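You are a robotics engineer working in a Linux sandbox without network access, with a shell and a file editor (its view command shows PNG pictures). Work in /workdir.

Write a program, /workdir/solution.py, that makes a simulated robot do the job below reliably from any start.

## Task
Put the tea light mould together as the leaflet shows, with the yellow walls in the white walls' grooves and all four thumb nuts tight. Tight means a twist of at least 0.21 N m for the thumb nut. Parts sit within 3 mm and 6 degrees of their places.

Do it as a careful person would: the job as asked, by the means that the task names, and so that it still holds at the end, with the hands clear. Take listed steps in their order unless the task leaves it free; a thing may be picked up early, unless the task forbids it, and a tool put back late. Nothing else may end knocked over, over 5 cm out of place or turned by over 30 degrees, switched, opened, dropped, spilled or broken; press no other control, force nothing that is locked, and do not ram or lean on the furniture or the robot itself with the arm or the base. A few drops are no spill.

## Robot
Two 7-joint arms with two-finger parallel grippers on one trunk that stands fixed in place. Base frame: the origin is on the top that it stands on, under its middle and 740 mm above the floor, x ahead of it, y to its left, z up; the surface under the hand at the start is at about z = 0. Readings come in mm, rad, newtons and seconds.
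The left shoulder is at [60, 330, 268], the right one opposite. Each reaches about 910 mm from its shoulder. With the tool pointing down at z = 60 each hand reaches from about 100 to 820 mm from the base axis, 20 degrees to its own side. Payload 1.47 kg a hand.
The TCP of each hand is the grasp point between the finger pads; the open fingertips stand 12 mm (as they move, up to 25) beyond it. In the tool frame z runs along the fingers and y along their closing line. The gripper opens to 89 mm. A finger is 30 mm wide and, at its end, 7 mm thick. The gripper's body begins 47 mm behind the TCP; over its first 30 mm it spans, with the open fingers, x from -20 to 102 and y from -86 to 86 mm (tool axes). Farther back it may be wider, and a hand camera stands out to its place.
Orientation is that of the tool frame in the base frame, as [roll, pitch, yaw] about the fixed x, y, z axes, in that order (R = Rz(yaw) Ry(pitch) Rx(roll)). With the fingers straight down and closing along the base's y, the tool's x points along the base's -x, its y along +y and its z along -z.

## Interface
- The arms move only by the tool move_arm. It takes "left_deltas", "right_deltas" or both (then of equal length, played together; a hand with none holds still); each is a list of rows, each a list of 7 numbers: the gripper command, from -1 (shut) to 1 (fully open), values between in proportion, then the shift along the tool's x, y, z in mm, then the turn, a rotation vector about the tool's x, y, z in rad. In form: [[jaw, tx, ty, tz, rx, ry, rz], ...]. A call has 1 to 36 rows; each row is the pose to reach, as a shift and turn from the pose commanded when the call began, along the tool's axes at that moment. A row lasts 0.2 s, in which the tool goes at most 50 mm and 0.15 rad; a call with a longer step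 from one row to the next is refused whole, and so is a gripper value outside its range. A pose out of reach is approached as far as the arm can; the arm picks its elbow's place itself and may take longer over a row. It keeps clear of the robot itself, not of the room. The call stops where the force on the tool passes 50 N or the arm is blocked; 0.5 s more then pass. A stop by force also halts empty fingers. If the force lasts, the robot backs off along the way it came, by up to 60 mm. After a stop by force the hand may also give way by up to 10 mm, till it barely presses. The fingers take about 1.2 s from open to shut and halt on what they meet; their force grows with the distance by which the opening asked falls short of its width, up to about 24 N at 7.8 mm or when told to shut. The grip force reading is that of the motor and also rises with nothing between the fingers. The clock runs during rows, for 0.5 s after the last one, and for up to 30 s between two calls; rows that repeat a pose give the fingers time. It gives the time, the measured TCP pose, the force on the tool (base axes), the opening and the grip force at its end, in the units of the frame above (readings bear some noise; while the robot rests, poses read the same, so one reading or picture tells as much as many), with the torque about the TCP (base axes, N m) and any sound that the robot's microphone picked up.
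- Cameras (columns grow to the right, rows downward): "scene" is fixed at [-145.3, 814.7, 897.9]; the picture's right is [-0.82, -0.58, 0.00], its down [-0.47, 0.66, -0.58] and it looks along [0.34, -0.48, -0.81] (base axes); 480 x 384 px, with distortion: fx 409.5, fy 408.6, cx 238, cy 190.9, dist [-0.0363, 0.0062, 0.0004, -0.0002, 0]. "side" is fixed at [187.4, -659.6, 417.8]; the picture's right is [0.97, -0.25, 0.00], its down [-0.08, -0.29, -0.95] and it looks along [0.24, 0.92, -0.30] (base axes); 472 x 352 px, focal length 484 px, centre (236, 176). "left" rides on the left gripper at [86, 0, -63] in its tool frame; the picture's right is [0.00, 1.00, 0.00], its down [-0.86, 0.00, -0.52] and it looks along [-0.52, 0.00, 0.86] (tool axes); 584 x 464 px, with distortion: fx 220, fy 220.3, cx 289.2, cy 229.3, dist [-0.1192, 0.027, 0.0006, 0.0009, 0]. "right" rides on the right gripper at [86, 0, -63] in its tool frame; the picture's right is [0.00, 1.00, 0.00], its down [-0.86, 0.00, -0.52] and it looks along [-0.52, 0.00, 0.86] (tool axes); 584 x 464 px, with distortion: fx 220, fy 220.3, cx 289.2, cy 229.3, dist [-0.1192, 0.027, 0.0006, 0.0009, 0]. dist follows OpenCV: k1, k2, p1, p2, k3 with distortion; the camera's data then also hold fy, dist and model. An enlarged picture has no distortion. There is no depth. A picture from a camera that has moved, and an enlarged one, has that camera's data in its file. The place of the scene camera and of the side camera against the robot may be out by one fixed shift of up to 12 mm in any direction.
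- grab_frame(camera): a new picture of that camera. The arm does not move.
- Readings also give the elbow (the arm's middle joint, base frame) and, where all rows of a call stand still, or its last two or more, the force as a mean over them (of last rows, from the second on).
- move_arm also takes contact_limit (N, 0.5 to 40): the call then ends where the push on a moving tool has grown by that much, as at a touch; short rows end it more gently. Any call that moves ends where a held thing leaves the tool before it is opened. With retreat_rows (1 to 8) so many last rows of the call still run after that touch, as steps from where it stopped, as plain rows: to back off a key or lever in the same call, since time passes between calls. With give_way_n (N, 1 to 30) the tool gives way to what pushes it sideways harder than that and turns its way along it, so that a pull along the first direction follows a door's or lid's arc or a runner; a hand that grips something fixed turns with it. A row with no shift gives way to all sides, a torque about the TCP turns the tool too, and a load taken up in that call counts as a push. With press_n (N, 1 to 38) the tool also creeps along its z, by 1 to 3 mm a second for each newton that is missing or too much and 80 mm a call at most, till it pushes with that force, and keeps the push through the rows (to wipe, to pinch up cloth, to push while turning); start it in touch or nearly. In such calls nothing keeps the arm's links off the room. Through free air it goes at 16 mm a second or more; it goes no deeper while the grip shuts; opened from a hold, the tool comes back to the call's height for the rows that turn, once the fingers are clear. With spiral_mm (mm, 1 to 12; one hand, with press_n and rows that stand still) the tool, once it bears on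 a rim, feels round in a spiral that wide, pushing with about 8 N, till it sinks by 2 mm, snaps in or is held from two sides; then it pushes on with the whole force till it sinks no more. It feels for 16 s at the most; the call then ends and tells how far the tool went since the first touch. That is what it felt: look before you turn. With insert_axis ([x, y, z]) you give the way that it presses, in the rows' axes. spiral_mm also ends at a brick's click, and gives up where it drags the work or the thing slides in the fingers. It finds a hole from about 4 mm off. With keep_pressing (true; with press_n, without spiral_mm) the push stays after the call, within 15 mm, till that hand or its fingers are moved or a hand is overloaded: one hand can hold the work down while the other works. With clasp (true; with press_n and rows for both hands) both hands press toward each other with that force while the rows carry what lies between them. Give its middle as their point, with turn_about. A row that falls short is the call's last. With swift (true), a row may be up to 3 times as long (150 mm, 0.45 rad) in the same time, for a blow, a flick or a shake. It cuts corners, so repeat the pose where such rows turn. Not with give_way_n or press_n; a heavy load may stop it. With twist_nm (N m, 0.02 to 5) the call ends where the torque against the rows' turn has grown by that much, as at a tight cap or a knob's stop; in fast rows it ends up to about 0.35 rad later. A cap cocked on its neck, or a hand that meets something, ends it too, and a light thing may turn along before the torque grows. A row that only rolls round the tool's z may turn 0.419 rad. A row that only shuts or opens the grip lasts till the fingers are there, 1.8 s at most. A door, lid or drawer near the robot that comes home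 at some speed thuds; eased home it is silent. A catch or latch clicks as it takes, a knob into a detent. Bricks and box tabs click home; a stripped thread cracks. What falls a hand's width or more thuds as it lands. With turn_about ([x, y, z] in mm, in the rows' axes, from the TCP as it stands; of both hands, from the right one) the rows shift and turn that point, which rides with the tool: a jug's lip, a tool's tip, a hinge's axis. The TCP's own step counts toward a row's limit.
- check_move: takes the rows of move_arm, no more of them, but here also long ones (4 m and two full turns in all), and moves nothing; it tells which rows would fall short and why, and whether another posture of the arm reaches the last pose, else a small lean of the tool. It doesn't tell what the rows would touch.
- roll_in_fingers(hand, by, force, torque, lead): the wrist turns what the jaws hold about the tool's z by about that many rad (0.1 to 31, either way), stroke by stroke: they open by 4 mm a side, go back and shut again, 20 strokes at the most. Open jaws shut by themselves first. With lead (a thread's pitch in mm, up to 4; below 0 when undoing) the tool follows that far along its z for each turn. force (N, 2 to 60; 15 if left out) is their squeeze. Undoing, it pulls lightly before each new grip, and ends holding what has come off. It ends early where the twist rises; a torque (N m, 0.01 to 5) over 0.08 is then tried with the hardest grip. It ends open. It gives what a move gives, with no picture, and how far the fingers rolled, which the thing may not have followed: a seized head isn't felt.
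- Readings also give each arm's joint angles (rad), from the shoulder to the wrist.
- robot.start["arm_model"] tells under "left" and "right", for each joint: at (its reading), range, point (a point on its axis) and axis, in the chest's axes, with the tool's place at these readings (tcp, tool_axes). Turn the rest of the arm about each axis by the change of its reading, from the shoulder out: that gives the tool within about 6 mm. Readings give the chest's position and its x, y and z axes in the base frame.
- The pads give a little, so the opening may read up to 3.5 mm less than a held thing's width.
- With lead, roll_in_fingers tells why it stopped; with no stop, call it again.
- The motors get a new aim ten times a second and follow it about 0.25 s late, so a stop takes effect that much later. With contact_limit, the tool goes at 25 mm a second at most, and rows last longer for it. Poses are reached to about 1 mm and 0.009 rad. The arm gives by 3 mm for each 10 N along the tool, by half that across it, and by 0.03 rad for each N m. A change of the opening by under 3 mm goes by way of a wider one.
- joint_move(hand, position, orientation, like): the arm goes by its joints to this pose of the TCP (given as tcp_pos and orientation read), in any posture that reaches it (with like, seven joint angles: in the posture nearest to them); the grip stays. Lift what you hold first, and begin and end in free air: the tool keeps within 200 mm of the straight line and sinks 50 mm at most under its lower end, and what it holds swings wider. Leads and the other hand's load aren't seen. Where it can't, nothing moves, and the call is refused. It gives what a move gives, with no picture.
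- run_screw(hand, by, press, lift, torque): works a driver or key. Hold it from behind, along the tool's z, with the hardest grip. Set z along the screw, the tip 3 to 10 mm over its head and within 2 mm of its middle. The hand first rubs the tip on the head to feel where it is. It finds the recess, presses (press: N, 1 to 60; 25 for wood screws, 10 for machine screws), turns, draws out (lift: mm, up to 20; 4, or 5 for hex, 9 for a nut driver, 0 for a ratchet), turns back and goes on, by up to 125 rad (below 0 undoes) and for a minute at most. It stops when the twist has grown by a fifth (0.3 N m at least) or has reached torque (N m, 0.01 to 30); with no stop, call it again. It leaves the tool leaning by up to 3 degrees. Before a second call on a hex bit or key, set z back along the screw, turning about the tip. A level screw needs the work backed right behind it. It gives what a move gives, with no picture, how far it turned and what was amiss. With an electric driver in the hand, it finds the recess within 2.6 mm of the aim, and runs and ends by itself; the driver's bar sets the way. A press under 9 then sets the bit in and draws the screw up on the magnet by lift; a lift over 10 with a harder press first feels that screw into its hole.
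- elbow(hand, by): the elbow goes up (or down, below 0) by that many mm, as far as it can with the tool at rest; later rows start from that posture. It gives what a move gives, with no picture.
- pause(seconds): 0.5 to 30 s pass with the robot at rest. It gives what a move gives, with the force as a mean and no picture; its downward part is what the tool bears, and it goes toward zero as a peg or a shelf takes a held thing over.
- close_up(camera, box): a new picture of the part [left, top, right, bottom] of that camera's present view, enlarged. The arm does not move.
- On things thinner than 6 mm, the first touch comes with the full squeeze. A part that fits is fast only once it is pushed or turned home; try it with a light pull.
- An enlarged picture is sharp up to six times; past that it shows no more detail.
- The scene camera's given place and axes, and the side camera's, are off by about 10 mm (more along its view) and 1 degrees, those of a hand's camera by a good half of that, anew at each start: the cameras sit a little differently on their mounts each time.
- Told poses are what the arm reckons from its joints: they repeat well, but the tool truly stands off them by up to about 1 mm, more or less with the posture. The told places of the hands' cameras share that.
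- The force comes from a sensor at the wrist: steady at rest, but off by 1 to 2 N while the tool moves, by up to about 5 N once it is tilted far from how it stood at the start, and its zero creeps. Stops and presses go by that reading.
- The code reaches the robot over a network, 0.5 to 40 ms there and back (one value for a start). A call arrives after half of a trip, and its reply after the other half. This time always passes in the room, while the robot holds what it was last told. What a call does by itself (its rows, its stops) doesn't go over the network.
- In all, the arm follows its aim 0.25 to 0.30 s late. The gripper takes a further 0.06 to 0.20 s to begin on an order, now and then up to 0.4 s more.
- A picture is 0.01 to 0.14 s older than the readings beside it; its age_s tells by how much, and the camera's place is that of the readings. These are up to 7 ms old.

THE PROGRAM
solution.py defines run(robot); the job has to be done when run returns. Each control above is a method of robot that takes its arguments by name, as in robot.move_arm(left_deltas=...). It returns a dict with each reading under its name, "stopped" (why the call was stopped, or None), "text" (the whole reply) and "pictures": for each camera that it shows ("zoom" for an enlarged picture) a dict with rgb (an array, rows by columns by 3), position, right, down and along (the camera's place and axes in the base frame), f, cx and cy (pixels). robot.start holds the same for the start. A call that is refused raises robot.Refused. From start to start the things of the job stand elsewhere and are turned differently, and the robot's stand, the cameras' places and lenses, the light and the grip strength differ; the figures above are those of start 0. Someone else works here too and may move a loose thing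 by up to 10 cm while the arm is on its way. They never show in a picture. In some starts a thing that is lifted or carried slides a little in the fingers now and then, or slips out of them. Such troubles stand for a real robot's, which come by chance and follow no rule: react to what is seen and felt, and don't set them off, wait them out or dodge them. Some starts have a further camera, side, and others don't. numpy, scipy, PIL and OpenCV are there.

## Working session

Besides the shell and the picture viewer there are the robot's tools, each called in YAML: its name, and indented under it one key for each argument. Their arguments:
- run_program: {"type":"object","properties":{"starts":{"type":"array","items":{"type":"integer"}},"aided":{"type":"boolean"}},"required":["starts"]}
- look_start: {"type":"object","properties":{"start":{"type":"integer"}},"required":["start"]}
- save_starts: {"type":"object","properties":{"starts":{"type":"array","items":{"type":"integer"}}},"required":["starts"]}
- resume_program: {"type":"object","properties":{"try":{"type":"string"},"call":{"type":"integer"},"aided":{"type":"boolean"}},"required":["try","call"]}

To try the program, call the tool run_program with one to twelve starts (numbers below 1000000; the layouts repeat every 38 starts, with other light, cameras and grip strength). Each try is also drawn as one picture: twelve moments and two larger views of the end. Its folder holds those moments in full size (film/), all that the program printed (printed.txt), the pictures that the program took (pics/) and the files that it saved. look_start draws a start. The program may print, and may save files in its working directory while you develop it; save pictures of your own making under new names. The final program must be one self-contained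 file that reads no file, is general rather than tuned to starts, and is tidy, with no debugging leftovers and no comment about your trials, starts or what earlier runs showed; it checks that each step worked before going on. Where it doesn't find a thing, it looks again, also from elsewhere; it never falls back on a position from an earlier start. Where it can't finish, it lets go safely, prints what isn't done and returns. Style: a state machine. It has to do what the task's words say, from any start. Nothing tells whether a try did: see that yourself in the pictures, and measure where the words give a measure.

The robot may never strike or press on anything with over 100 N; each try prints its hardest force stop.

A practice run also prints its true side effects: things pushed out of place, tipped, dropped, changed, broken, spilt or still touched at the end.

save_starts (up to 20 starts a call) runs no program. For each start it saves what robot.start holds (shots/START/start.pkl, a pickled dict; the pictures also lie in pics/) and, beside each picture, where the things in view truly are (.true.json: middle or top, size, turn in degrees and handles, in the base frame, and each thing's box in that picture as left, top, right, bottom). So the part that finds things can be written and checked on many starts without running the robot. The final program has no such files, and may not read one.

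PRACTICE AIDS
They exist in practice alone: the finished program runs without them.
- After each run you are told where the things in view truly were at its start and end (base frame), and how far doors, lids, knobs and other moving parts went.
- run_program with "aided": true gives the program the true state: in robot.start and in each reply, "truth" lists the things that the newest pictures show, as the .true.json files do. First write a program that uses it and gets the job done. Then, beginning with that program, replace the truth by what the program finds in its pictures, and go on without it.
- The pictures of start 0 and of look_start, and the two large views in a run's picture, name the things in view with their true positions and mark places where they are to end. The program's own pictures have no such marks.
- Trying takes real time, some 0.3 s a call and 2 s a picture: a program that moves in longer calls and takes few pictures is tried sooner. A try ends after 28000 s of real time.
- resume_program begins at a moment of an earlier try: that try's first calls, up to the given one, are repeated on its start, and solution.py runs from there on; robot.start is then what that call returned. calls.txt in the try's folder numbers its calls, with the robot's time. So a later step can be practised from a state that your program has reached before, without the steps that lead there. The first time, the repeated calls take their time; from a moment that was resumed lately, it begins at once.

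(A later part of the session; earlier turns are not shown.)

```bash
cd /workdir; cat src/f_plan.py
```

```text
# ----------------------------------------------------------------------------
# Planning: which hand, which hold, which seat, and by which way
# ----------------------------------------------------------------------------

CARRY_HEIGHT = 105.0        # of a carried part's underside: over the studs and nuts
HOVER = 95.0                # how far back from a hold the hand looks before it goes in
LEANS = (0.0, 0.25, -0.25, 0.5, -0.5, 0.75)
LEAN_RANGE = (-0.56, 1.6)   # farther back, the camera would meet the table
TWELFTHS = np.arange(24) * math.pi / 12
PAD_CORNERS = np.array([(x, 0, z) for x in (-15, 15) for z in (0, -36)])
PAD = np.array([(x, 0, z) for x in np.arange(-14.25, 15, 1.5) for z in np.arange(-0.75, -36, -1.5)])
PAD_CELL = 1.5 ** 2


class Hold:
    """A way to hold a part: the tool's pose in the part's frame, and the width between the fingers."""

    def __init__(self, tool, width, price):
        self.tool, self.width, self.price = tool, width, price

    @property
    def fingertips(self):
        return self.tool @ shift(z=fingertip(self.width))


@functools.lru_cache(maxsize=None)
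def seating_holds(kind):
    """The holds from which a part can go to its seat, the plainest first."""
    offsets = (0.0, 30.0, -30.0) if kind is LONG_WALL else (0.0,)
    sides = (0.0, math.pi) if kind is LONG_WALL else (0.0,)
    holds = []
    for lean, offset, side in itertools.product(LEANS[:1] if kind is NUT else LEANS, offsets, sides):
        height = kind.tip_height - kind.height / 2 + 8.0 * abs(math.sin(lean))
        tool = tool_pose(offset, 0, height, 0.0, lean) @ shift(7.0 * np.sign(lean), 0, -fingertip(kind.width))
        holds.append(Hold(turned(UP, side) @ tool, kind.width, 7 * abs(lean) ** 0.5 + abs(offset) / 8))
    return sorted(holds, key=lambda hold: hold.price)


def slant_price(tool):
    """What the attitude of a tool pose counts against a hold; infinite if it is out of the question."""
    lean, side = math.atan2(tool[2, 0], -tool[2, 2]), abs(tool[2, 1])
    return 2 * lean ** 2 + 12 * side if LEAN_RANGE[0] < lean < LEAN_RANGE[1] and side < 0.6 else math.inf


def stance(kind, up):
    """The pose of a part that rests on the table with that direction of its own upward."""
    pose = tilted(np.eye(4), np.array(up), UP)
    return raised(pose, -kind.shape.bottom(pose))


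@functools.lru_cache(maxsize=None)
def onward_holds(kind, up):
    """The best hold of each sort with which a part in that stance is turned further toward standing right."""
    best = {}
    for hold, next_up in turning_holds(kind, stance(kind, up), (0,), (0,)):
        level = abs(hold.tool[:3, 1] @ up) < 0.01
        if level and kind.regrips(next_up) < kind.regrips(up):
            best.setdefault((*hold.tool[:3, 1].round(2), *next_up.round(2)), hold)
    return list(best.values())[:8]


def turning_holds(kind, pose, offsets=(0, 1, -1, 2, -2), lifts=(0, 6, 14)):
    """Holds for a part as it lies, each with the direction in the part that is to be up when it is set down."""
    lying_up, holds = pose[2, :3], []
    askew = angle_between(pose, levelled(kind, pose)) > 0.3
    bases = [turned(UP, turn) for turn in (TWELFTHS if kind.round else TWELFTHS[::6])]
    bases += [turned(X_AXIS, turn) for turn in (math.pi / 2, -math.pi / 2)]
    for basis, axis, sign in itertools.product(bases, (0, 2), (1, -1)):
        closing, up = basis[:3, 1], sign * basis[:3, axis]
        width, along = kind.size[np.abs(closing).argmax()], unit(np.cross(closing, lying_up))
        if width > FULL_OPENING - 8 or kind.regrips(up) > kind.regrips(lying_up) + askew:
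            continue
        set_down = stance(kind, up)
        for angle in np.arange(48) * math.pi / 24:
            attitude = basis @ turned(Y_AXIS, angle)
            price = slant_price(pose @ attitude) + slant_price(set_down @ attitude) + 25 * kind.regrips(up)
            for offset, lift in itertools.product(offsets, lifts) if price < math.inf else ():
                tips = shift(*offset * kind.length / 8 * along + lift * lying_up) @ attitude @ shift(z=10)
                for way, margin in ((lying_up, 1.4), (up, -0.5 if kind is NUT else 1.6)):
                    lack = (kind.shape.corners @ way).min() + margin - (apply(tips, PAD_CORNERS) @ way).min()
                    tips = shift(*max(lack, 0) * way) @ tips
                area = PAD_CELL * np.sum(kind.shape.depth(np.eye(4), apply(tips, PAD + (0, width / 2 - 0.6, 0))) < 0)
                if area > 25:
                    extra = 5 * kind.length / area + 1.5 * abs(offset) + lift / 6
                    holds.append((Hold(tips @ shift(z=-fingertip(width)), width, price + extra), up))
    return sorted(holds, key=lambda pair: pair[0].price)


class Station:
    """A tool pose at which a part is taken or left, with the opening of the fingers there."""

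    def __init__(self, tool, opening, cost, seat=None):
        self.tool, self.opening, self.cost, self.seat = tool, opening, cost, seat


class Plan:
    def __init__(self, hand, part, hold, pick, place, plate):
        self.hand, self.part, self.width, self.pick = hand, part, hold.width, pick
        self.on_part = inverse(part.pose) @ pick.tool       # the tool in the frame of the lying part
        self.in_hand = inverse(hold.tool)                   # the held part in the tool's frame
        self.cost = (hold.price + pick.cost + place.cost + gap(pick.tool, place.tool) / 1000
                     + 0.1 * abs(hand.roll(pick.tool) - hand.roll(place.tool)) + 3 * (not hand.calibrated))
        self.attempts = 0
        self.aim_at(place, plate)

    def aim_at(self, place, plate):
        self.place = place
        self.target = inverse(plate) @ place.tool @ self.in_hand    # where the part goes, in the plate's frame

    @property
    def load(self):
        return self.part, self.in_hand

    def over(self, tool):
        """The tool pose raised so that the held part is at carrying height."""
        return raised(tool, max(CARRY_HEIGHT - self.part.kind.shape.bottom(tool @ self.in_hand), 0.0))


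class Planner:
    def __init__(self, world, hands):
        self.world, self.hands = world, hands
        self.spurned = []       # tool poses at which something went wrong

    # --- ways ---

    def room(self, tool, opening, load=None, enough=16.0):
        """The clearance of the gripper at a pose, and of its load: (part, pose in the tool's frame)."""
        movers = [(gripper(round(opening)), tool)]
        if load is None:
            return self.world.clearance(movers, (), enough)
        return self.world.clearance(movers + [(load[0].kind.shape, tool @ load[1])], [load[0]], enough)

    def ways(self, hand, start, start_roll, goal, opening, load=None):
        """Lists of poses from start to goal that stay in reach and clear of everything known."""
        needed = min(self.room(pose, opening, load) for pose in (start, goal)) - 1.0
        limit = max(hand.stretch_strain(start), hand.stretch_strain(goal)) + 3
        for lift, round_shoulder in itertools.product((0.0, 70.0, 170.0, 260.0), (False, True)):
            poses = hand.sweep(start, start_roll, goal, lift, round_shoulder)
            halfway = [between(a, b, 0.5) for a, b in zip(poses, poses[1:])]
            if all(hand.stretch_strain(p) <= limit and self.room(p, opening, load) >= needed for p in poses + halfway):
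                yield poses

    def lifting(self, plan, tool):
        """The poses by which a part is lifted: straight up, but first out from under the clock face."""
        start = tool
        movers = [(gripper(round(plan.width)), raised(tool, 35)), (plan.part.kind.shape, raised(tool @ plan.in_hand, 35))]
        if any(separation(*mover, *thing, 4.0) < 4 for mover in movers for thing in self.world.scenery):
            start = raised(tool, 3) @ shift(z=-50)
        return [start, plan.over(start)]

    def rehearse(self, plan):
        """Whether the arm can go through the whole plan."""
        hand, hover = plan.hand, plan.pick.tool @ shift(z=-HOVER)
        poses = thinned(hand.sweep(hand.aim, hand.present_roll(), hover, round_shoulder=True), 12) + [plan.pick.tool]
        if plan.part.seat is None:
            lifted, over = self.lifting(plan, plan.pick.tool)[-1], plan.over(plan.place.tool)
            across = next(self.ways(hand, lifted, hand.roll(lifted), over, plan.width, plan.load), None)
            if across is None:
                return False
            poses += [lifted] + thinned(across, 16) + [plan.place.tool, plan.place.tool @ shift(z=-HOVER)]
        return hand.can_follow(poses)

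    def viewpoints(self, hand, spot, roll):
        """A few tool poses at that roll from which the camera has a plate-sized spot in sight, the best first."""
        away = spot[:2, 3] - hand.shoulder[:2]
        bearing, distance = math.atan2(away[1], away[0]), np.linalg.norm(away)
        rim = apply(spot, ring(1.0, MAT_TOP, 12) * (125, 70, 1))
        aside, options = upright(0, 0, 0, bearing + roll)[:2, 1] * 55, []
        for back, lean, height in itertools.product((0, 60, -60, 130, -130, 220, -220), (0.0, 0.35, -0.35), (175, 290)):
            tool = tool_pose(*hand.shoulder[:2] + unit(away) * (distance - back) + aside, height, bearing + roll, lean)
            camera, fingers = tool @ hand.mount, gripper(round(hand.opening), False)
            seen = hand.lens.shows(apply(inverse(camera), rim), 15) & ~fingers.hides(tool, camera[:3, 3], rim, 3)
            if hand.strain(tool) < 4 and seen.mean() > 0.5 and self.room(tool, hand.opening, enough=25) >= 25:
                options.append((hand.strain(tool) + abs(back) / 100 + 2 * abs(lean) + height / 25 - 6 * seen.mean(), tool))
        return [tool for _, tool in sorted(options, key=lambda option: option[0])[:3]]

    # --- stations ---

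    def station(self, hand, part, tool, width, seat=None, placing=False):
        """The station at a tool pose, or None if the arm does not reach it or the gripper does not fit."""
        ways_out = [tool @ shift(z=-HOVER)] + [raised(tool, 70)] * placing
        slant = math.hypot(*tool[:2, 2])
        cost = max(map(hand.strain, [tool] + ways_out)) + (0.15 + 1.2 * slant ** 4) * abs(hand.roll(tool))
        if cost == math.inf or gripper(round(width)).bottom(tool) < 0.5:
            return None
        cost += 4 * sum(gap(tool, bad) < 25 and angle_between(tool, bad) < 0.4 for bad in self.spurned)
        poses = [tool] + [between(tool, way_out, share) for way_out in ways_out for share in (0.3, 1)]
        stations = []
        for play, price in ((16, 0.0), (10, 1.0), (6, 3.0), (3.5, 8.0)):
            opening = min(width + play, FULL_OPENING)
            room = self.world.clearance([(gripper(round(opening)), pose) for pose in poses], [part], 8.0)
            if room > 0.7:
                stations.append(Station(tool, opening, cost + price + (8.0 - room) ** 2 / 10, seat))
            if room > 5 or room < -7:
                break
        return min(stations, key=lambda s: s.cost, default=None)

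    def picks(self, hand, part, hold, turns):
        tools = [part.pose @ turned(UP, turn) @ hold.tool for turn in turns]
        return [s for s in (self.station(hand, part, tool, hold.width) for tool in tools) if s]

    def seat_places(self, hand, part, hold):
        kind, stations = part.kind, []
        for seat, turn in itertools.product(self.world.open_seats(kind), kind.turns):
            tool = self.world.plate @ kind.seats[seat] @ turned(UP, turn) @ hold.tool
            stations.append(self.station(hand, part, tool, hold.width, seat, True))
        return [s for s in stations if s]

    def free_spots(self, part, count=6):
        """Open places on the table where the hands work well, with their price; the best, well apart."""
        grid = np.array(list(itertools.product(range(180, 520, 20), range(-260, 660, 20), [10.0])))
        room = np.min([shape.depth(pose, grid) for shape, pose in self.world.things(part)], axis=0)
        wanted = max(part.kind.length / 2 + 40, 110)
        prices = np.maximum(wanted - room, 0) / 12 + np.linalg.norm(grid - part.pose[:3, 3], axis=1) / 800
        for hand in self.hands:
            near_plate = gap(shift(*hand.shoulder), self.world.plate) < 500
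            prices += [min(hand.stretch_strain(tool_pose(x, y, 30, 0)), 1.0 + 3 * near_plate) for x, y, _ in grid]
        spots = []
        for i in np.argsort(prices):
            if room[i] > 30 and len(spots) < count and all(math.dist(grid[i, :2], s[1:]) > 70 for s in spots):
                spots.append((prices[i], *grid[i, :2]))
        return spots

    def table_places(self, hand, part, hold, up, spots, count=5):
        """The best stations that leave the part on the table with that direction of its own upward."""
        kind, resting = part.kind, stance(part.kind, up)
        resting = raised(resting, max(0.0, 1.6 - apply(resting @ hold.fingertips, PAD_CORNERS)[:, 2].min()))
        stations = []
        for (price, x, y), turn in itertools.product(spots, TWELFTHS[::2]):
            pose = upright(x, y, 0, turn) @ resting
            station = self.station(hand, part, pose @ hold.tool, hold.width, placing=True)
            room = station and self.world.clearance([(kind.shape, pose)], [part], 35.0)
            if station and room > 10:
                station.cost += price + (35 - room) / 8
                stations.append(station)
        stations.sort(key=lambda s: s.cost)
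        if kind.regrips(up):
            del stations[6 * count:]
            for station in stations:
                pose = station.tool @ inverse(hold.tool)
                onward = [self.station(each, part, pose @ other.tool, other.width)
                          for other in onward_holds(kind, tuple(up.round(6))) for each in self.hands]
                station.cost += min((s.cost for s in onward if s), default=20.0)
        return sorted(stations, key=lambda s: s.cost)[:count]

    # --- plans ---

    def combine(self, hand, part, hold, picks, places):
        return [Plan(hand, part, hold, pick, place, self.world.plate) for pick in picks for place in places]

    def direct_plans(self, part):
        """Plans that take an upright part straight to a seat."""
        plans = []
        for hold, hand in itertools.product(seating_holds(part.kind) if part.upright else (), self.hands):
            if len(plans) > 3 and hold.price + 3 * (not hand.calibrated) > min(plan.cost for plan in plans) + 1:
                continue
            picks = self.picks(hand, part, hold, part.kind.turns)
            plans += self.combine(hand, part, hold, picks, self.seat_places(hand, part, hold) if picks else [])
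        return plans

    def shunt_plans(self, part, variety=10):
        """Plans that set the part down on the table, in a better place or a better way up, to be gripped anew."""
        if part.kind.round and abs(part.pose[2, 2]) < 0.999:
            part.pose = part.pose @ turned(UP, math.atan2(part.pose[2, 1], part.pose[2, 0]))
        plans, spots = [], self.free_spots(part)
        for (hold, up), hand in itertools.product(turning_holds(part.kind, part.pose), self.hands):
            picks = self.picks(hand, part, hold, [0.0])
            if picks and separation(gripper(round(hold.width + 5)), hold.tool, part.kind.shape, np.eye(4), 2.0) > 0.5:
                plans += self.combine(hand, part, hold, picks, self.table_places(hand, part, hold, up, spots))
                if len(plans) > 5 * variety:
                    break
        return plans

    def tightening_plans(self, nut):
        hold = seating_holds(NUT)[0]
        return [Plan(hand, nut, hold, pick, pick, self.world.plate)
                for hand in self.hands for pick in self.picks(hand, nut, hold, NUT.turns)]

    def places_for_load(self, plan, to_seat):
        """Where the part that is in the hand can go, the best first."""
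        hand, part, hold = plan.hand, plan.part, Hold(inverse(plan.in_hand), plan.width, 0.0)
        places = self.seat_places(hand, part, hold) if to_seat else []
        spots = self.free_spots(part)
        ups = [sign * axis for axis in np.eye(3) for sign in (1, -1)]
        for up in sorted(ups, key=part.kind.regrips):
            if not places and slant_price(stance(part.kind, up) @ hold.tool) < math.inf:
                places = self.table_places(hand, part, hold, up, spots, 12)
        return sorted(places, key=lambda s: s.cost + 0.1 * abs(hand.roll(s.tool) - hand.present_roll()))


def thinned(poses, count):
    return [poses[int(i)] for i in np.linspace(len(poses) - 1, 0, min(count, len(poses)), endpoint=False)[::-1]]
```

```bash
cd /workdir; cat src/g_job.py
```

```text
# ----------------------------------------------------------------------------
# The job, as a state machine: each state is a method that returns the next one
# ----------------------------------------------------------------------------

SURVEY_HEIGHT = 380.0
SURVEY_LINE = (560, 310, 60, -190)
TOUR = [shift(x, y) for x in (170, 470) for y in (-400, -130, 140, 410, 680)]
HELD_SPREAD = (1.0, 0.5, 0.4, 0.004, 0.003, 0.012)      # in the tool's axes
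SLID_SPREAD = (7, 1, 5, 0.015, 0.15, 0.015)
THREAD_PITCH = 1.0
TIGHT_TWIST = 0.3           # N m, with a margin over the 0.21 that is asked for
SEATING_ATTEMPTS = 3        # with one grip, before the part is put down and gripped anew
MAX_SETBACKS = 30
MAX_CHOICES = 130


class Setback(Exception):
    """A step that did not work out."""


class Job:
    def __init__(self, robot):
        self.robot = robot
        self.hands = [Hand(robot, name) for name in ("left", "right")]
        self.world = World(self.hands)
        self.planner = Planner(self.world, self.hands)
        self.plan = None
        self.holding = False
        self.way_out = None     # where the working hand goes to get clear
        self.spots = []         # places that need a closer look
        self.tour = []          # places to try while a part is missing
        self.inspected = False
        self.setbacks = self.choices = 0

    def run(self):
        state = self.survey
        while state is not None:
            try:
                state = state()
            except (Setback, self.robot.Refused, ArithmeticError, ValueError) as setback:
                print(f"Setback in {state.__name__}: {setback}")
                self.setbacks += 1
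                state = self.recover if self.setbacks < MAX_SETBACKS else self.finish

    # --- moving about ---

    @staticmethod
    def move(stopped):
        if stopped:
            raise Setback(f"the arm was {stopped}")

    def try_travel(self, hand, goal, load=None):
        for poses in self.planner.ways(hand, hand.aim, hand.present_roll(), goal, hand.opening, load):
            if hand.can_follow(thinned(poses, 24)):
                self.move(hand.follow(poses + [goal]))
                return np.linalg.norm(hand.tool[:3, 3] - goal[:3, 3]) < 6 and angle_between(hand.tool, goal) < 0.06
        return False

    def travel(self, hand, goal, load=None):
        """Goes to the goal through free air: directly, or by way of the hand's easiest place."""
        if self.try_travel(hand, goal, load):
            return
        middle = tool_pose(340, 0.75 * hand.shoulder[1], 300, 0.0)
        if not (self.try_travel(hand, middle, load) and self.try_travel(hand, goal, load)):
            raise Setback("no clear way")

    def park(self, hand):
        goal = tool_pose(190, hand.side * 620, SURVEY_HEIGHT, hand.side * 1.1)
        if gap(hand.aim, goal) > 20:
            self.travel(hand, goal)

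    def make_way_for(self, hand):
        for other in self.hands:
            if other is not hand:
                self.park(other)

    def withdraw(self, hand):
        goal, self.way_out = self.way_out, None
        if goal is None:
            goal = raised(hand.aim, np.clip(200 - hand.aim[2, 3], 0, 50))
        self.move(hand.line(goal, step=16, hold=1))

    def best(self, plans, tries=14):
        """The cheapest plan that the arm can go through; plans like one that it cannot are put off."""
        for _ in range(min(tries, len(plans))):
            plan = min(plans, key=lambda p: p.cost)
            self.make_way_for(plan.hand)
            if self.planner.rehearse(plan):
                return plan
            plans.remove(plan)
            for other in plans:
                other.cost += 1.5 * (other.pick is plan.pick) + 1.5 * (other.place is plan.place)
        return None

    # --- looking ---

    def look_round(self, hand, spot, take_picture):
        """Pictures of a spot from four sides."""
        views = []
        for roll in (-2.1, -0.7, 0.7, 2.1)[::1 if hand.present_roll() < 0 else -1]:
            if any(self.try_travel(hand, tool) for tool in self.planner.viewpoints(hand, spot, roll)):
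                hand.pause()
                views.append(take_picture())
        return views

    def calibrate(self, hand, far_views=()):
        """Finds how the hand's camera really sits, from pictures of the plate taken all round."""
        world = self.world
        views = self.look_round(hand, world.plate, lambda: hand.close_up(PLATE, world.plate, 25))
        if len(views) < 2:
            raise Setback("the plate is out of this camera's sight")
        mount, plate, seated = hand.mount, world.plate, world.seated()
        things = world.things(PLATE, *seated)
        for reach, spread, shape, only in ((24, 1.0, world.mould(), COLOURED), (6, 0.7, world.mould(), COLOURED),
                                           (2, 0.5, PLATE, None)):
            on_it = [(p.kind.shape, plate @ p.on_plate) for p in seated if shape is PLATE]
            fit = Fit(views + list(far_views), shape,
                      lambda x, view: (view.tool @ mount @ nudge(x[:6]), plate @ nudge(x[6:])),
                      spread * np.array([5, 5, 10, 0.008, 0.008, 0.008, 5, 5, 0.1, 0.001, 0.001, 0.02]),
                      reach, things + on_it, only)
            mount, plate = mount @ nudge(fit.parameters[:6]), plate @ nudge(fit.parameters[6:])
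        if fit.support < 0.78:
            raise Setback("the plate was not seen well enough to check the camera")
        hand.mount, hand.calibrated = mount, True
        world.move_plate(plate)

    def lose(self, part, spot):
        """Gives up what is known about a part; it will be looked for, first at that spot."""
        self.world.forget(part)
        self.spots.insert(0, shift(*spot[:2, 3]))
        self.tour = sorted(TOUR, key=lambda place: gap(place, spot))

    def look_at_load(self, reach=None):
        """Measures the held part and, with a reach, the plate in the same picture."""
        plan, world = self.plan, self.world
        hand, part = plan.hand, plan.part
        hand.pause()
        part.pose = hand.tool @ plan.in_hand
        view = hand.close_up(PLATE, world.plate, 15) if reach else hand.close_up(part.kind.shape, part.pose, 25)
        things = world.things(part, PLATE)
        fit = fit_pose([view], part.kind.shape, part.pose, HELD_SPREAD, 3, things, view.tool)
        if fit.support < 0.9:
            slid = fit_pose([view], part.kind.shape, part.pose, SLID_SPREAD, 14, things, view.tool)
            slid = fit_pose([view], part.kind.shape, slid.pose, np.divide(SLID_SPREAD, 3), 3, things, view.tool)
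            fit = slid if slid.score > 1.12 * fit.score else fit
        if fit.support < 0.5:
            plan.attempts += SEATING_ATTEMPTS
            raise Setback(f"the {part.kind.name} is not seen as it should be in the fingers")
        part.pose, plan.in_hand = fit.pose, inverse(view.tool) @ fit.pose
        if reach and not world.track_plate([view], world.plate, reach):
            raise Setback("the plate is not where it was")

    # --- the held part against its target ---

    def goal_tool(self, height=0.0):
        """The tool pose that has the held part at that height over its target."""
        return self.world.plate @ raised(self.plan.target, height) @ inverse(self.plan.in_hand)

    def entry_height(self):
        kind = self.plan.part.kind
        return kind.entry - (self.plan.target[2, 3] - kind.height / 2)

    def height_over_seat(self):
        plan = self.plan
        return (inverse(self.world.plate) @ plan.hand.tool @ plan.in_hand)[2, 3] - plan.target[2, 3]

    def touch_down(self, stopped):
        """Passes a stop by contact, but not the loss of the part."""
        if stopped and self.plan.hand.opening < self.plan.width - 6:
            self.move(stopped)

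    # --- states: finding ---

    def survey(self):
        """Looks over the whole table from above."""
        world, hand = self.world, self.hands[0]
        if world.plate is None:
            for each in self.hands:
                self.move(each.line(raised(each.aim, SURVEY_HEIGHT - each.aim[2, 3])))
        self.make_way_for(hand)
        views, ahead = [], 300 + 40 * math.sin(2 * self.setbacks)
        for y in SURVEY_LINE[::1 if hand.aim[1, 3] > np.mean(SURVEY_LINE) else -1]:
            if self.try_travel(hand, tool_pose(ahead, y, SURVEY_HEIGHT, 0.0, 0.3)):
                hand.pause()
                views.append(hand.picture())
        if not hand.calibrated:
            world.find_scenery(views)
        if not world.find_plate(views):
            raise Setback("the plate was not found")
        if not hand.calibrated:
            self.calibrate(hand, world.nearest_views(views, world.plate, 3))
            world.find_scenery(views)
        for kind in LEAFLET_ORDER:
            world.adopt(kind, world.standing_fits(views, kind, TABLE_AREA) if world.missing(kind) else [])
        world.note_rest()
        self.tour = sorted(TOUR, key=lambda place: gap(place, shift(400, -400)))
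        return self.choose

    def search(self):
        """Looks closely at one spot: for missing parts, and whether the others are still as they were."""
        world, spot = self.world, self.spots.pop(0)
        hand = min(self.hands, key=lambda h: gap(shift(*h.shoulder), spot) + 330 * (not h.calibrated) - 150 * h.side)
        self.make_way_for(hand)
        if not hand.calibrated:
            self.calibrate(hand)
        hand.grip(8)
        views = self.look_round(hand, spot, hand.picture)
        if gap(spot, world.plate) < 230 and not world.find_plate(views):
            self.spots.append(spot)
            return self.survey
        if len(views) > 1:
            for place in world.take_in(views, spot):
                self.tour = sorted(TOUR, key=lambda other: gap(other, place))
        return self.choose

    def choose(self):
        """Decides what comes next: a closer look, a stray part, the leaflet's next part, or the end."""
        world, self.plan = self.world, None
        self.choices += 1
        if self.choices > MAX_CHOICES:
            return self.finish
        if not self.spots and self.tour and any(world.missing(kind) for kind in LEAFLET_ORDER):
            self.spots.append(self.tour.pop(0))
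        if self.spots:
            return self.search
        kind = next((kind for kind in LEAFLET_ORDER if world.open_seats(kind)), None)
        if kind is None and all(nut.tight for nut in world.seated(NUT)):
            return self.finish if self.inspected else self.inspect
        self.inspected = False
        self.plan = next(filter(None, map(self.best, self.options(kind))), None)
        if self.plan is None:
            raise Setback(f"no {(kind or NUT).name} within sight and reach")
        return self.approach

    def options(self, kind):
        """Lists of plans, in the order in which they are preferred."""
        world, planner = self.world, self.planner
        due = world.loose(kind)
        for part in world.loose():
            if world.lies_on_mould(part) or not part.upright:
                yield planner.direct_plans(part) if part in due else []
                yield planner.shunt_plans(part)
        if kind in (NUT, None):
            yield [plan for nut in world.seated(NUT) if not nut.tight for plan in planner.tightening_plans(nut)]
        yield [plan for part in due for plan in planner.direct_plans(part)]
        for part in due:
            yield planner.shunt_plans(part)
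        for part, other in itertools.product(due, world.loose()):
            if other is not part and separation(part.kind.shape, part.pose, other.kind.shape, other.pose, 30) < 30:
                yield planner.shunt_plans(other)

    def inspect(self):
        """Has a last look at the whole mould."""
        self.inspected = True
        self.spots.append(self.world.plate)
        return self.search

    # --- states: moving a part ---

    def approach(self):
        """Goes to just short of the part and looks whether it is still as planned."""
        plan, world = self.plan, self.world
        hand, part = plan.hand, plan.part
        if not hand.calibrated:
            self.calibrate(hand)
        hand.set_opening(plan.pick.opening)
        expected = part.pose
        self.travel(hand, expected @ plan.on_part @ shift(z=-HOVER))
        hand.pause()
        if part.seat is not None:
            if not world.track_plate([hand.close_up(PLATE, world.plate, 15)], world.plate, 8):
                raise Setback("the plate is not where it was")
            return self.reach
        view = hand.picture()
        fit = world.fit_part([view], part.kind, part.pose, 9, part)
        if fit is None:
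            world.phantoms.append((part.kind, part.pose))
            raise Setback(f"the {part.kind.name} is not where it was")
        part.lay(fit.pose)
        for other in world.loose():
            if other is not part and gap(other.pose, part.pose) < 170 and world.confirm([view], other, False) is False:
                self.lose(other, other.pose)
        if self.spots or gap(part.pose, expected) > 12 or angle_between(part.pose, expected) > 0.2:
            return self.choose
        return self.reach

    def reach(self):
        """Brings the open fingers round the part."""
        plan = self.plan
        hand, tool = plan.hand, plan.part.pose @ plan.on_part
        self.way_out = tool @ shift(z=-HOVER)
        self.move(hand.line(tool @ shift(z=-45), step=25))
        self.move(hand.line(tool, step=5, hold=1, contact_limit=6))
        return self.grasp if plan.part.seat is None else self.tighten

    def grasp(self):
        plan, world = self.plan, self.world
        hand, part, kind = plan.hand, plan.part, plan.part.kind
        fit = world.fit_part([hand.picture()], kind, part.pose, 3, part)
        if fit is None or gap(fit.pose, part.pose) > 4 or angle_between(fit.pose, part.pose) > 0.3:
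            raise Setback(f"the {kind.name} is no longer between the fingers")
        hand.grip(0)
        if not plan.width - 5 < hand.opening < plan.width + 2.5:
            raise Setback(f"the fingers closed to {hand.opening:.0f} mm on the {kind.name}")
        self.holding, self.way_out = True, None
        plan.in_hand = plan.in_hand.copy()
        plan.in_hand[[0, 2], 3] = (inverse(hand.tool) @ fit.pose)[[0, 2], 3]
        clear, lifted = self.planner.lifting(plan, hand.aim)
        if world.lies_on_mould(part):
            self.move(hand.line(raised(hand.aim, 25), step=4, contact_limit=10))
        elif gap(clear, hand.aim) > 1:
            self.move(hand.line(clear, step=10))
        self.move(hand.line(lifted, step=20))
        return self.carry

    def carry(self):
        plan = self.plan
        goal = self.goal_tool()
        if plan.part.kind is LONG_WALL and plan.place.seat is not None:
            goal[:3, 3] += 0.8 * (self.world.plate[:3, 3] - (goal @ plan.in_hand)[:3, 3]) * (1, 1, 0)
        self.travel(plan.hand, plan.over(goal), plan.load)
        return self.set_down if plan.place.seat is None else self.align

    def set_down(self):
        """Lowers the part onto the table."""
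        plan, hand = self.plan, self.plan.hand
        if plan.attempts <= 2 * SEATING_ATTEMPTS:
            self.look_at_load()
        lowest = gripper(round(plan.width)).bottom(self.goal_tool())
        self.move(hand.line(self.goal_tool(14), step=20))
        self.touch_down(hand.line(self.goal_tool(max(-2.5, 0.3 - lowest)), step=2, hold=1, contact_limit=3))
        return self.release

    def align(self):
        """Brings the held part to just over the studs, pin or grooves."""
        plan, hand = self.plan, self.plan.hand
        height = self.entry_height() + 7
        self.look_at_load(6)
        self.move(hand.line(plan.over(self.goal_tool())))
        self.move(hand.line(self.goal_tool(height), step=15))
        self.look_at_load(2)
        if self.world.clearance([(gripper(round(plan.width)), self.goal_tool())], [plan.part]) < -0.5:
            plan.attempts += SEATING_ATTEMPTS
            raise Setback(f"the {plan.part.kind.name} has slid too far in the fingers")
        self.move(hand.line(self.goal_tool(height - 3)))
        return self.insert

    def insert(self):
        """Lowers the part into its seat, feeling for the way in where it bears on a rim."""
        plan = self.plan
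        hand, kind = plan.hand, plan.part.kind
        entry, heights = self.entry_height(), [self.height_over_seat()]
        while heights[-1] > -2:
            heights.append(heights[-1] - (4.0 if 7 < heights[-1] < entry - 4 else 1.5))
        self.touch_down(hand.follow([self.goal_tool(h) for h in heights[1:]], contact_limit=6))
        lowest, highest = (3.5, 8.0) if kind is NUT else (-3.0, 2.3)
        on_rim = entry - (1.6 if kind is NUT else 2.5) < self.height_over_seat() < entry + 3
        if on_rim and (kind.round or plan.attempts):
            self.touch_down(hand.press(10, spiral_mm=4))
        if kind is not NUT and 1.2 < self.height_over_seat() < entry - 2.5:
            self.touch_down(hand.press(14))
        if not lowest < self.height_over_seat() < highest:
            raise Setback(f"the {kind.name} stopped {self.height_over_seat():.1f} mm over its seat")
        plan.part.seat, plan.part.on_plate = plan.place.seat, raised(plan.target, self.height_over_seat() * (kind is NUT))
        centred = np.linalg.norm(plan.in_hand[:2, 3]) < 1.2 and plan.in_hand[2, 2] < -0.999
        return self.tighten if kind is NUT and centred else self.release

    def tighten(self):
        """Runs the nut down its stud until the twist rises."""
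        plan = self.plan
        hand, nut = plan.hand, plan.part
        self.holding, self.way_out = False, hand.aim @ shift(z=-HOVER)
        seat = NUT.seats[nut.seat]
        rolled, stopped = hand.screw(31, TIGHT_TWIST, THREAD_PITCH)
        if "twist" not in (stopped or ""):
            raise Setback(f"the nut did not come tight: {stopped}")
        if nut.on_plate[2, 3] - seat[2, 3] - rolled * THREAD_PITCH / (2 * math.pi) > 3:
            return self.unscrew
        nut.on_plate, nut.tight = seat, True
        return self.release

    def unscrew(self):
        """Takes off a nut that has jammed short of the bar."""
        plan = self.plan
        hand, nut = plan.hand, plan.part
        hand.screw(-31, 2 * TIGHT_TWIST, -THREAD_PITCH)
        hand.grip(0)
        self.holding, self.way_out = True, None
        plan.place.seat, plan.target, nut.seat = nut.seat, frame(plan.target[:3, :3], NUT.seats[nut.seat][:3, 3]), None
        raise Setback("the nut had jammed on its stud")

    def release(self):
        plan, world = self.plan, self.world
        hand, part = plan.hand, plan.part
        self.holding, self.way_out = False, hand.aim @ shift(z=-HOVER)
        hand.grip(plan.place.opening)
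        if part.seat is None:
            part.lay(levelled(part.kind, world.plate @ plan.target))
        else:
            part.pose = world.plate @ part.on_plate
        self.withdraw(hand)
        return self.verify

    def verify(self):
        """Checks by sight that the part has stayed where it was left."""
        plan, world = self.plan, self.world
        hand, part = plan.hand, plan.part
        if part.seat is None:
            stayed = world.confirm([hand.picture()], part)
        else:
            view = hand.close_up(PLATE, world.plate, 15)
            stayed = world.track_plate([view], world.plate, 9) and world.confirm([view], part)
        if not stayed:
            raise Setback(f"the {part.kind.name} is not seen where it was left")
        return self.choose

    # --- states: setbacks and the end ---

    def recover(self):
        """Gets the hand clear after a setback, and has the place looked at again."""
        plan = self.plan
        if plan is None:
            for hand in self.hands:
                self.withdraw(hand)
            return self.survey
        hand, part = plan.hand, plan.part
        hand.pause()
        if self.holding and hand.opening > plan.width - 6:
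            return self.reconsider
        if not self.holding and part.seat is None:
            self.planner.spurned.append(part.pose @ plan.on_part)
        self.lose(part, hand.tool if self.holding else part.pose)
        self.plan, self.holding = None, False
        if self.way_out is not None:
            hand.grip(plan.pick.opening)
        self.withdraw(hand)
        return self.choose

    def reconsider(self):
        """With the part still in the fingers: tries a seat again, or takes the part to the table."""
        plan, world = self.plan, self.world
        hand = plan.hand
        plan.attempts += 1
        if plan.attempts > 5 * SEATING_ATTEMPTS or hand.line(plan.over(hand.aim), step=5, contact_limit=15):
            self.let_go()
            raise Setback(f"the {plan.part.kind.name} had to be let go")
        to_seat = plan.place.seat is not None
        if to_seat:
            self.planner.spurned.append(plan.place.tool)
            self.try_travel(hand, raised(hand.aim, 260 - hand.aim[2, 3]), plan.load)
            hand.pause()
            plan.part.pose = hand.tool @ plan.in_hand
            to_seat = world.find_plate([hand.picture()]) and plan.attempts < SEATING_ATTEMPTS
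            if not to_seat:
                self.spots.append(world.plate)
        for place in self.planner.places_for_load(plan, to_seat)[:12]:
            if self.try_travel(hand, plan.over(place.tool), plan.load) and hand.can_follow([place.tool]):
                plan.aim_at(place, world.plate)
                return self.carry
        raise Setback(f"no place for the {plan.part.kind.name}")

    def let_go(self):
        """Lowers the held part onto whatever is under it and opens the fingers."""
        plan, hand = self.plan, self.plan.hand
        start, underside = hand.aim, plan.part.kind.shape.bottom(hand.aim @ plan.in_hand)
        hand.line(raised(start, -underside), step=5, contact_limit=4)
        hand.grip(plan.width + 12)
        plan.part.pose = hand.tool @ plan.in_hand
        self.holding, self.way_out = False, hand.aim @ shift(z=-HOVER)

    def finish(self):
        """Takes the hands clear and tells what is left undone."""
        world = self.world
        for hand in self.hands:
            try:
                if self.plan is not None and self.plan.hand is hand:
                    if self.holding:
                        self.let_go()
                    self.withdraw(hand)
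                self.park(hand)
            except (Setback, self.robot.Refused) as setback:
                print(f"The {hand.name} hand stays where it is: {setback}")
        undone = [f"{len(world.open_seats(kind))} x {kind.name} not in place" for kind in LEAFLET_ORDER
                  if world.open_seats(kind)]
        undone += ["a thumb nut is not tight" for nut in world.seated(NUT) if not nut.tight]
        print("Not done: " + "; ".join(undone) if undone else "The mould is put together and all four nuts are tight.")


def run(robot):
    Job(robot).run()
```

```bash
cd /workdir; for f in build.py rec.py quick.py replay.py views.py mkresume.py S.py ed.py; do echo "#### $f"; cat dev/$f; done; ls runs
```

```text
#### build.py
import glob,sys
def source(dev=True):
    s=''.join(open(f).read() for f in sorted(glob.glob('/workdir/src/*.py')))
    return s
if __name__=='__main__':
    s=source()
    for extra in sys.argv[1:]: s+='\n\n'+open(extra).read()
    open('/workdir/solution.py','w').write(s)
    compile(s,'solution.py','exec'); print(len(s.splitlines()),'lines')
#### rec.py
# ---- development recorder (not part of the final program) ----
import pickle as _pk, time as _tm, traceback as _tb
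class _Rec:
    def __init__(s,robot):
        s._r=robot; s.start=robot.start; s.Refused=robot.Refused; s._f=open('rec.pkl','wb'); s._dump(('start',{},robot.start)); s.n=0
    def _dump(s,item):
        name,kw,rep=item
        if isinstance(rep,dict) and rep.get('pictures'):
            rep=dict(rep,pictures={k:dict(p,rgb=cv2.imencode('.png',p['rgb'])[1]) for k,p in rep['pictures'].items()})
        _pk.dump((name,kw,rep),s._f); s._f.flush()
    def __getattr__(s,name):
        def call(**kw):
            s.n+=1
            try: rep=getattr(s._r,name)(**kw)
            except s.Refused as e:
                s._dump((name,kw,str(e))); raise
            s._dump((name,kw,rep)); return rep
        return call
_run=run
def run(robot):
    try: _run(_Rec(robot))
    except Exception: print(_tb.format_exc()[-900:])
#### quick.py
LEAFLET_ORDER_ALL=LEAFLET_ORDER
_os=World.open_seats
World.open_seats=lambda s,k: [] if k in (CORE,SHORT_WALL) else _os(s,k)
#### replay.py
"""Replays a recorded run offline: python3 dev/replay.py RUN ; or import and use play()."""
import sys,pickle,glob; sys.path.insert(0,'/workdir/dev')
import numpy as np, cv2
def folder(r): return glob.glob(f'/workdir/runs/{int(r):03d}_*')[0]
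def load(r):
    out=[]; f=open(folder(r.split(':')[0])+'/rec.pkl' if ':' not in r else glob.glob(f"/workdir/runs/{int(r.split(':')[0]):03d}_start{r.split(':')[1]}")[0]+'/rec.pkl','rb')
    while True:
        try: out.append(pickle.load(f))
        except EOFError: return out
def decode(rep):
    if isinstance(rep,dict) and rep.get('pictures'):
        rep=dict(rep,pictures={k:dict(p,rgb=cv2.imdecode(p['rgb'],1)) for k,p in rep['pictures'].items()})
    return rep
class End(BaseException): pass
class Player:
    class Refused(Exception): pass
    def __init__(s,calls): s.calls=calls; s.start=decode(calls[0][2]); s.n=0; s.truth=s.start.get('truth')
    def __getattr__(s,name):
        def call(**kw):
            if name=='check_move' and (s.n+1>=len(s.calls) or s.calls[s.n+1][0]!=name): return {'text':'ok'}
            s.n+=1
            while s.n<len(s.calls) and s.calls[s.n][0]=='check_move'!=name: s.n+=1
            if s.n>=len(s.calls) or s.calls[s.n][0]!=name: raise End(f'call {s.n}: {name}')
            rep=s.calls[s.n][2]
            if isinstance(rep,str): raise s.Refused(rep)
            if rep.get('truth'): s.truth=rep['truth']
            return decode(rep)
        return call
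def listing(calls,a=0,b=9999):
    last="left"
    for i,(n,kw,rep) in enumerate(calls):
        if not a<=i<=b or n=='start': continue
        h=kw.get('hand') or kw.get('camera') or ('left' if 'left_deltas' in kw else 'right' if 'right_deltas' in kw else last); last=h
        rows=kw.get(h+'_deltas'); o={k:v for k,v in kw.items() if 'deltas' not in k and k not in('box','hand','camera')}
        if isinstance(rep,str): print(i,n,'REFUSED',rep); continue
        if n=='check_move':
            if 'fall short' in rep['text']: print(i,n,rep['text'][:200])
            continue
        if 't' not in rep or h+'_tcp_pos' not in rep: print(i,n); continue
        print(i,n[:5],h[0],len(rows) if rows else '',o or '',f"t{rep['t']:.0f}",rep[h+'_tcp_pos'],'w',rep[h+'_width'],'F',rep[h+'_force'],'T',rep[h+'_torque'],rep['stopped'] or '')
if __name__=='__main__':
    last='left'
    listing(load(sys.argv[1]),*map(int,sys.argv[2:]))
#### views.py
"""Draws the program's model over each picture of a run: views.py RUN first last [cols width]"""
import sys,os; sys.path.insert(0,'/workdir/dev')
import replay; from mont import mont
import S; from S import *
RUN=sys.argv[1]
if os.environ.get('OWN'):
    num,st=RUN.split(':'); import glob
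    src=open(glob.glob(f'/workdir/runs/{int(num):03d}_start{st}/solution.py')[0]).read(); exec(src[:src.index('# ---- development')],S.__dict__); from S import *
if os.environ.get('HOOK'): exec(open(os.environ['HOOK']).read(),S.__dict__)
calls=replay.load(RUN); a,b=int(sys.argv[2]),int(sys.argv[3])
P=replay.Player(calls); job=Job(P); pending=[]; ims=[]
def flush():
    while pending:
        n,v=pending.pop(0)
        im=draw(v,[(sh,p,(0,0,255)) for sh,p in job.world.things() if len(sh._samples)],1.5,job.world.things() if False else ())
        cv2.putText(im,str(n),(5,25),0,.9,(255,255,0),2); ims.append(im)
vi=View.__init__
def init(s,*x):
    vi(s,*x)
    if a<=P.n<=b: pending.append((P.n,s))
View.__init__=init
fo=Hand.follow
def follow(s,*x,**k):
    flush()
    if P.n>b: raise replay.End('done')
    return fo(s,*x,**k)
Hand.follow=follow
fi=Fit.__init__
def finit(s,views,shape,model,spread,reach,*x,**k):
    fi(s,views,shape,model,spread,reach,*x,**k)
    if a<=P.n<=b and os.environ.get('FITS'):
        nm=[n for n,q in globals().items() if q is shape or getattr(q,'shape',None) is shape]
        print(P.n,nm[0] if nm else '?',reach,f'sup {s.support:.2f} score {s.score:.2f} n {s.count}',s.parameters[:3],1000*s.parameters[3:6],s.parameters[6:] if len(s.parameters)>6 else '')
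Fit.__init__=finit
try: job.run()
except replay.End as e: print('end',e)
flush()
cols=int(sys.argv[4]) if len(sys.argv)>4 else 3
if ims: mont(ims[:cols*4],'/workdir/tmp/a.png',cols,int(sys.argv[5]) if len(sys.argv)>5 else 600)
#### mkresume.py
"""mkresume.py RUN:START call  -> dev/_state.py : job state at the first state boundary at or after that call (OWN source)."""
import sys,os,io,glob,pickle,base64,zlib,types; sys.path.insert(0,'/workdir/dev')
import replay
RUN,at=sys.argv[1],int(sys.argv[2]); num,st=RUN.split(':')
src=open(glob.glob(f'/workdir/runs/{int(num):03d}_start{st}/solution.py')[0]).read()
i=src.index('# ---- development recorder'); j=src.index("print(_tb.format_exc()[-900:])")+len("print(_tb.format_exc()[-900:])")
m=types.ModuleType('M'); sys.modules['M']=m; ns=m.__dict__; exec(src[:i]+src[j:],ns)
P=replay.Player(replay.load(RUN)); Job=ns['Job']
class Got(BaseException): pass
names=[n for n in ('survey','choose','approach','grasp','carry','align','insert','tighten','release','verify','recover','finish','set_down','inspect','search') if hasattr(Job,n)]
def wrapf(n,f):
    def g(s):
        if P.n>=at: raise Got(s,n)
        return f(s)
    g.__name__=n; return g
for n in names: setattr(Job,n,wrapf(n,getattr(Job,n)))
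try: ns['run'](P)
except Got as e: job,state=e.args
class Pk(pickle.Pickler):
    def persistent_id(s,o):
        if o is P: return 'robot'
        if isinstance(o,(ns['Shape'],ns['Kind'])):
            for k,v in ns.items():
                if v is o: return k
            for k,v in ns.items():
                if getattr(v,'shape',None) is o: return k+'.shape'
            return 'None'
        if isinstance(o,ns['View']): return 'None'
f=io.BytesIO(); Pk(f).dump(job.__dict__)
open('/workdir/dev/_state.py','w').write(f'''# ---- resume hook ----
import pickle as _p2, io as _io, base64 as _b, zlib as _z
_STATE={base64.b64encode(zlib.compress(f.getvalue()))!r}
def _init(s,robot):
    class U(_p2.Unpickler):
        def persistent_load(u,k): return robot if k=='robot' else eval(k,globals())
        def find_class(u,mod,n): return globals()[n] if mod=='M' else super().find_class(mod,n)
    s.__dict__.update(U(_io.BytesIO(_z.decompress(_b.b64decode(_STATE)))).load())
    s._first=True
    if '_patch' in globals(): _patch(s)
Job.__init__=_init
_sv=Job.survey
def _survey(s):
    if s._first:
        s._first=False; return s.{state}
    return _sv(s)
_survey.__name__='survey'
Job.survey=_survey
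''')
print('resume at call',P.n,'state',state,len(f.getvalue()))
#### S.py
"""loads src/*.py as one module"""
import glob
for _f in sorted(glob.glob('/workdir/src/*.py')):
    exec(compile(open(_f).read(),_f,'exec'),globals())
NAMES={'mould core':CORE,'long mould wall':LONG_WALL,'short mould wall':SHORT_WALL,'clamp bar':BAR,'thumb nut':NUT}
def true_pose(t):
    k=NAMES.get(t['name']); yaw=math.radians(t['yaw'])
    if k in (SHORT_WALL,BAR): yaw+=math.pi/2
    z=t['foot_top_z'][0]+k.height/2 if k else 0
    return upright(t['centre'][0],t['centre'][1],z,yaw)
def draw(view,items,k=1.5,hidden=()):
    im=cv2.resize(np.ascontiguousarray(np.clip(view.rgb,0,255).astype(np.uint8)[:,:,::-1]),None,fx=k,fy=k,interpolation=cv2.INTER_CUBIC)
    cam=view.camera
    for shape,pose,col in items:
        if len(shape._samples): pts=shape.visible_edges(pose,cam[:3,3],view.blockers(hidden))[0]
        else: pts=shape.skin
        q=apply(inverse(cam)@pose,pts); q=q[view.shows(q)]
        for u,v in (view.pixels(q)+.5)*k-.5: cv2.circle(im,(int(round(u*16)),int(round(v*16))),14,col,-1,cv2.LINE_AA,4)
    return im
np.set_printoptions(precision=2,suppress=True,linewidth=170)
#### ed.py
def sub(p,a,b,n=1):
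    p='/workdir/src/'+p if not p.startswith('/') else p
    s=open(p).read(); assert a in s,(p,a); open(p,'w').write(s.replace(a,b) if n==0 else s.replace(a,b,n))
def between(p,a,b,new):
    p='/workdir/src/'+p if not p.startswith('/') else p
    s=open(p).read(); i=s.index(a); j=s.index(b,i) if b else len(s); open(p,'w').write(s[:i]+new+s[j:])
003_start0
004_start0
005_start1
005_start4
006_start15
007_start20
008_start20
009_start0
009_start20
009_start3
010_start20
010_start21
010_start3
011_start21
011_start28
012_start21
013_start21
```

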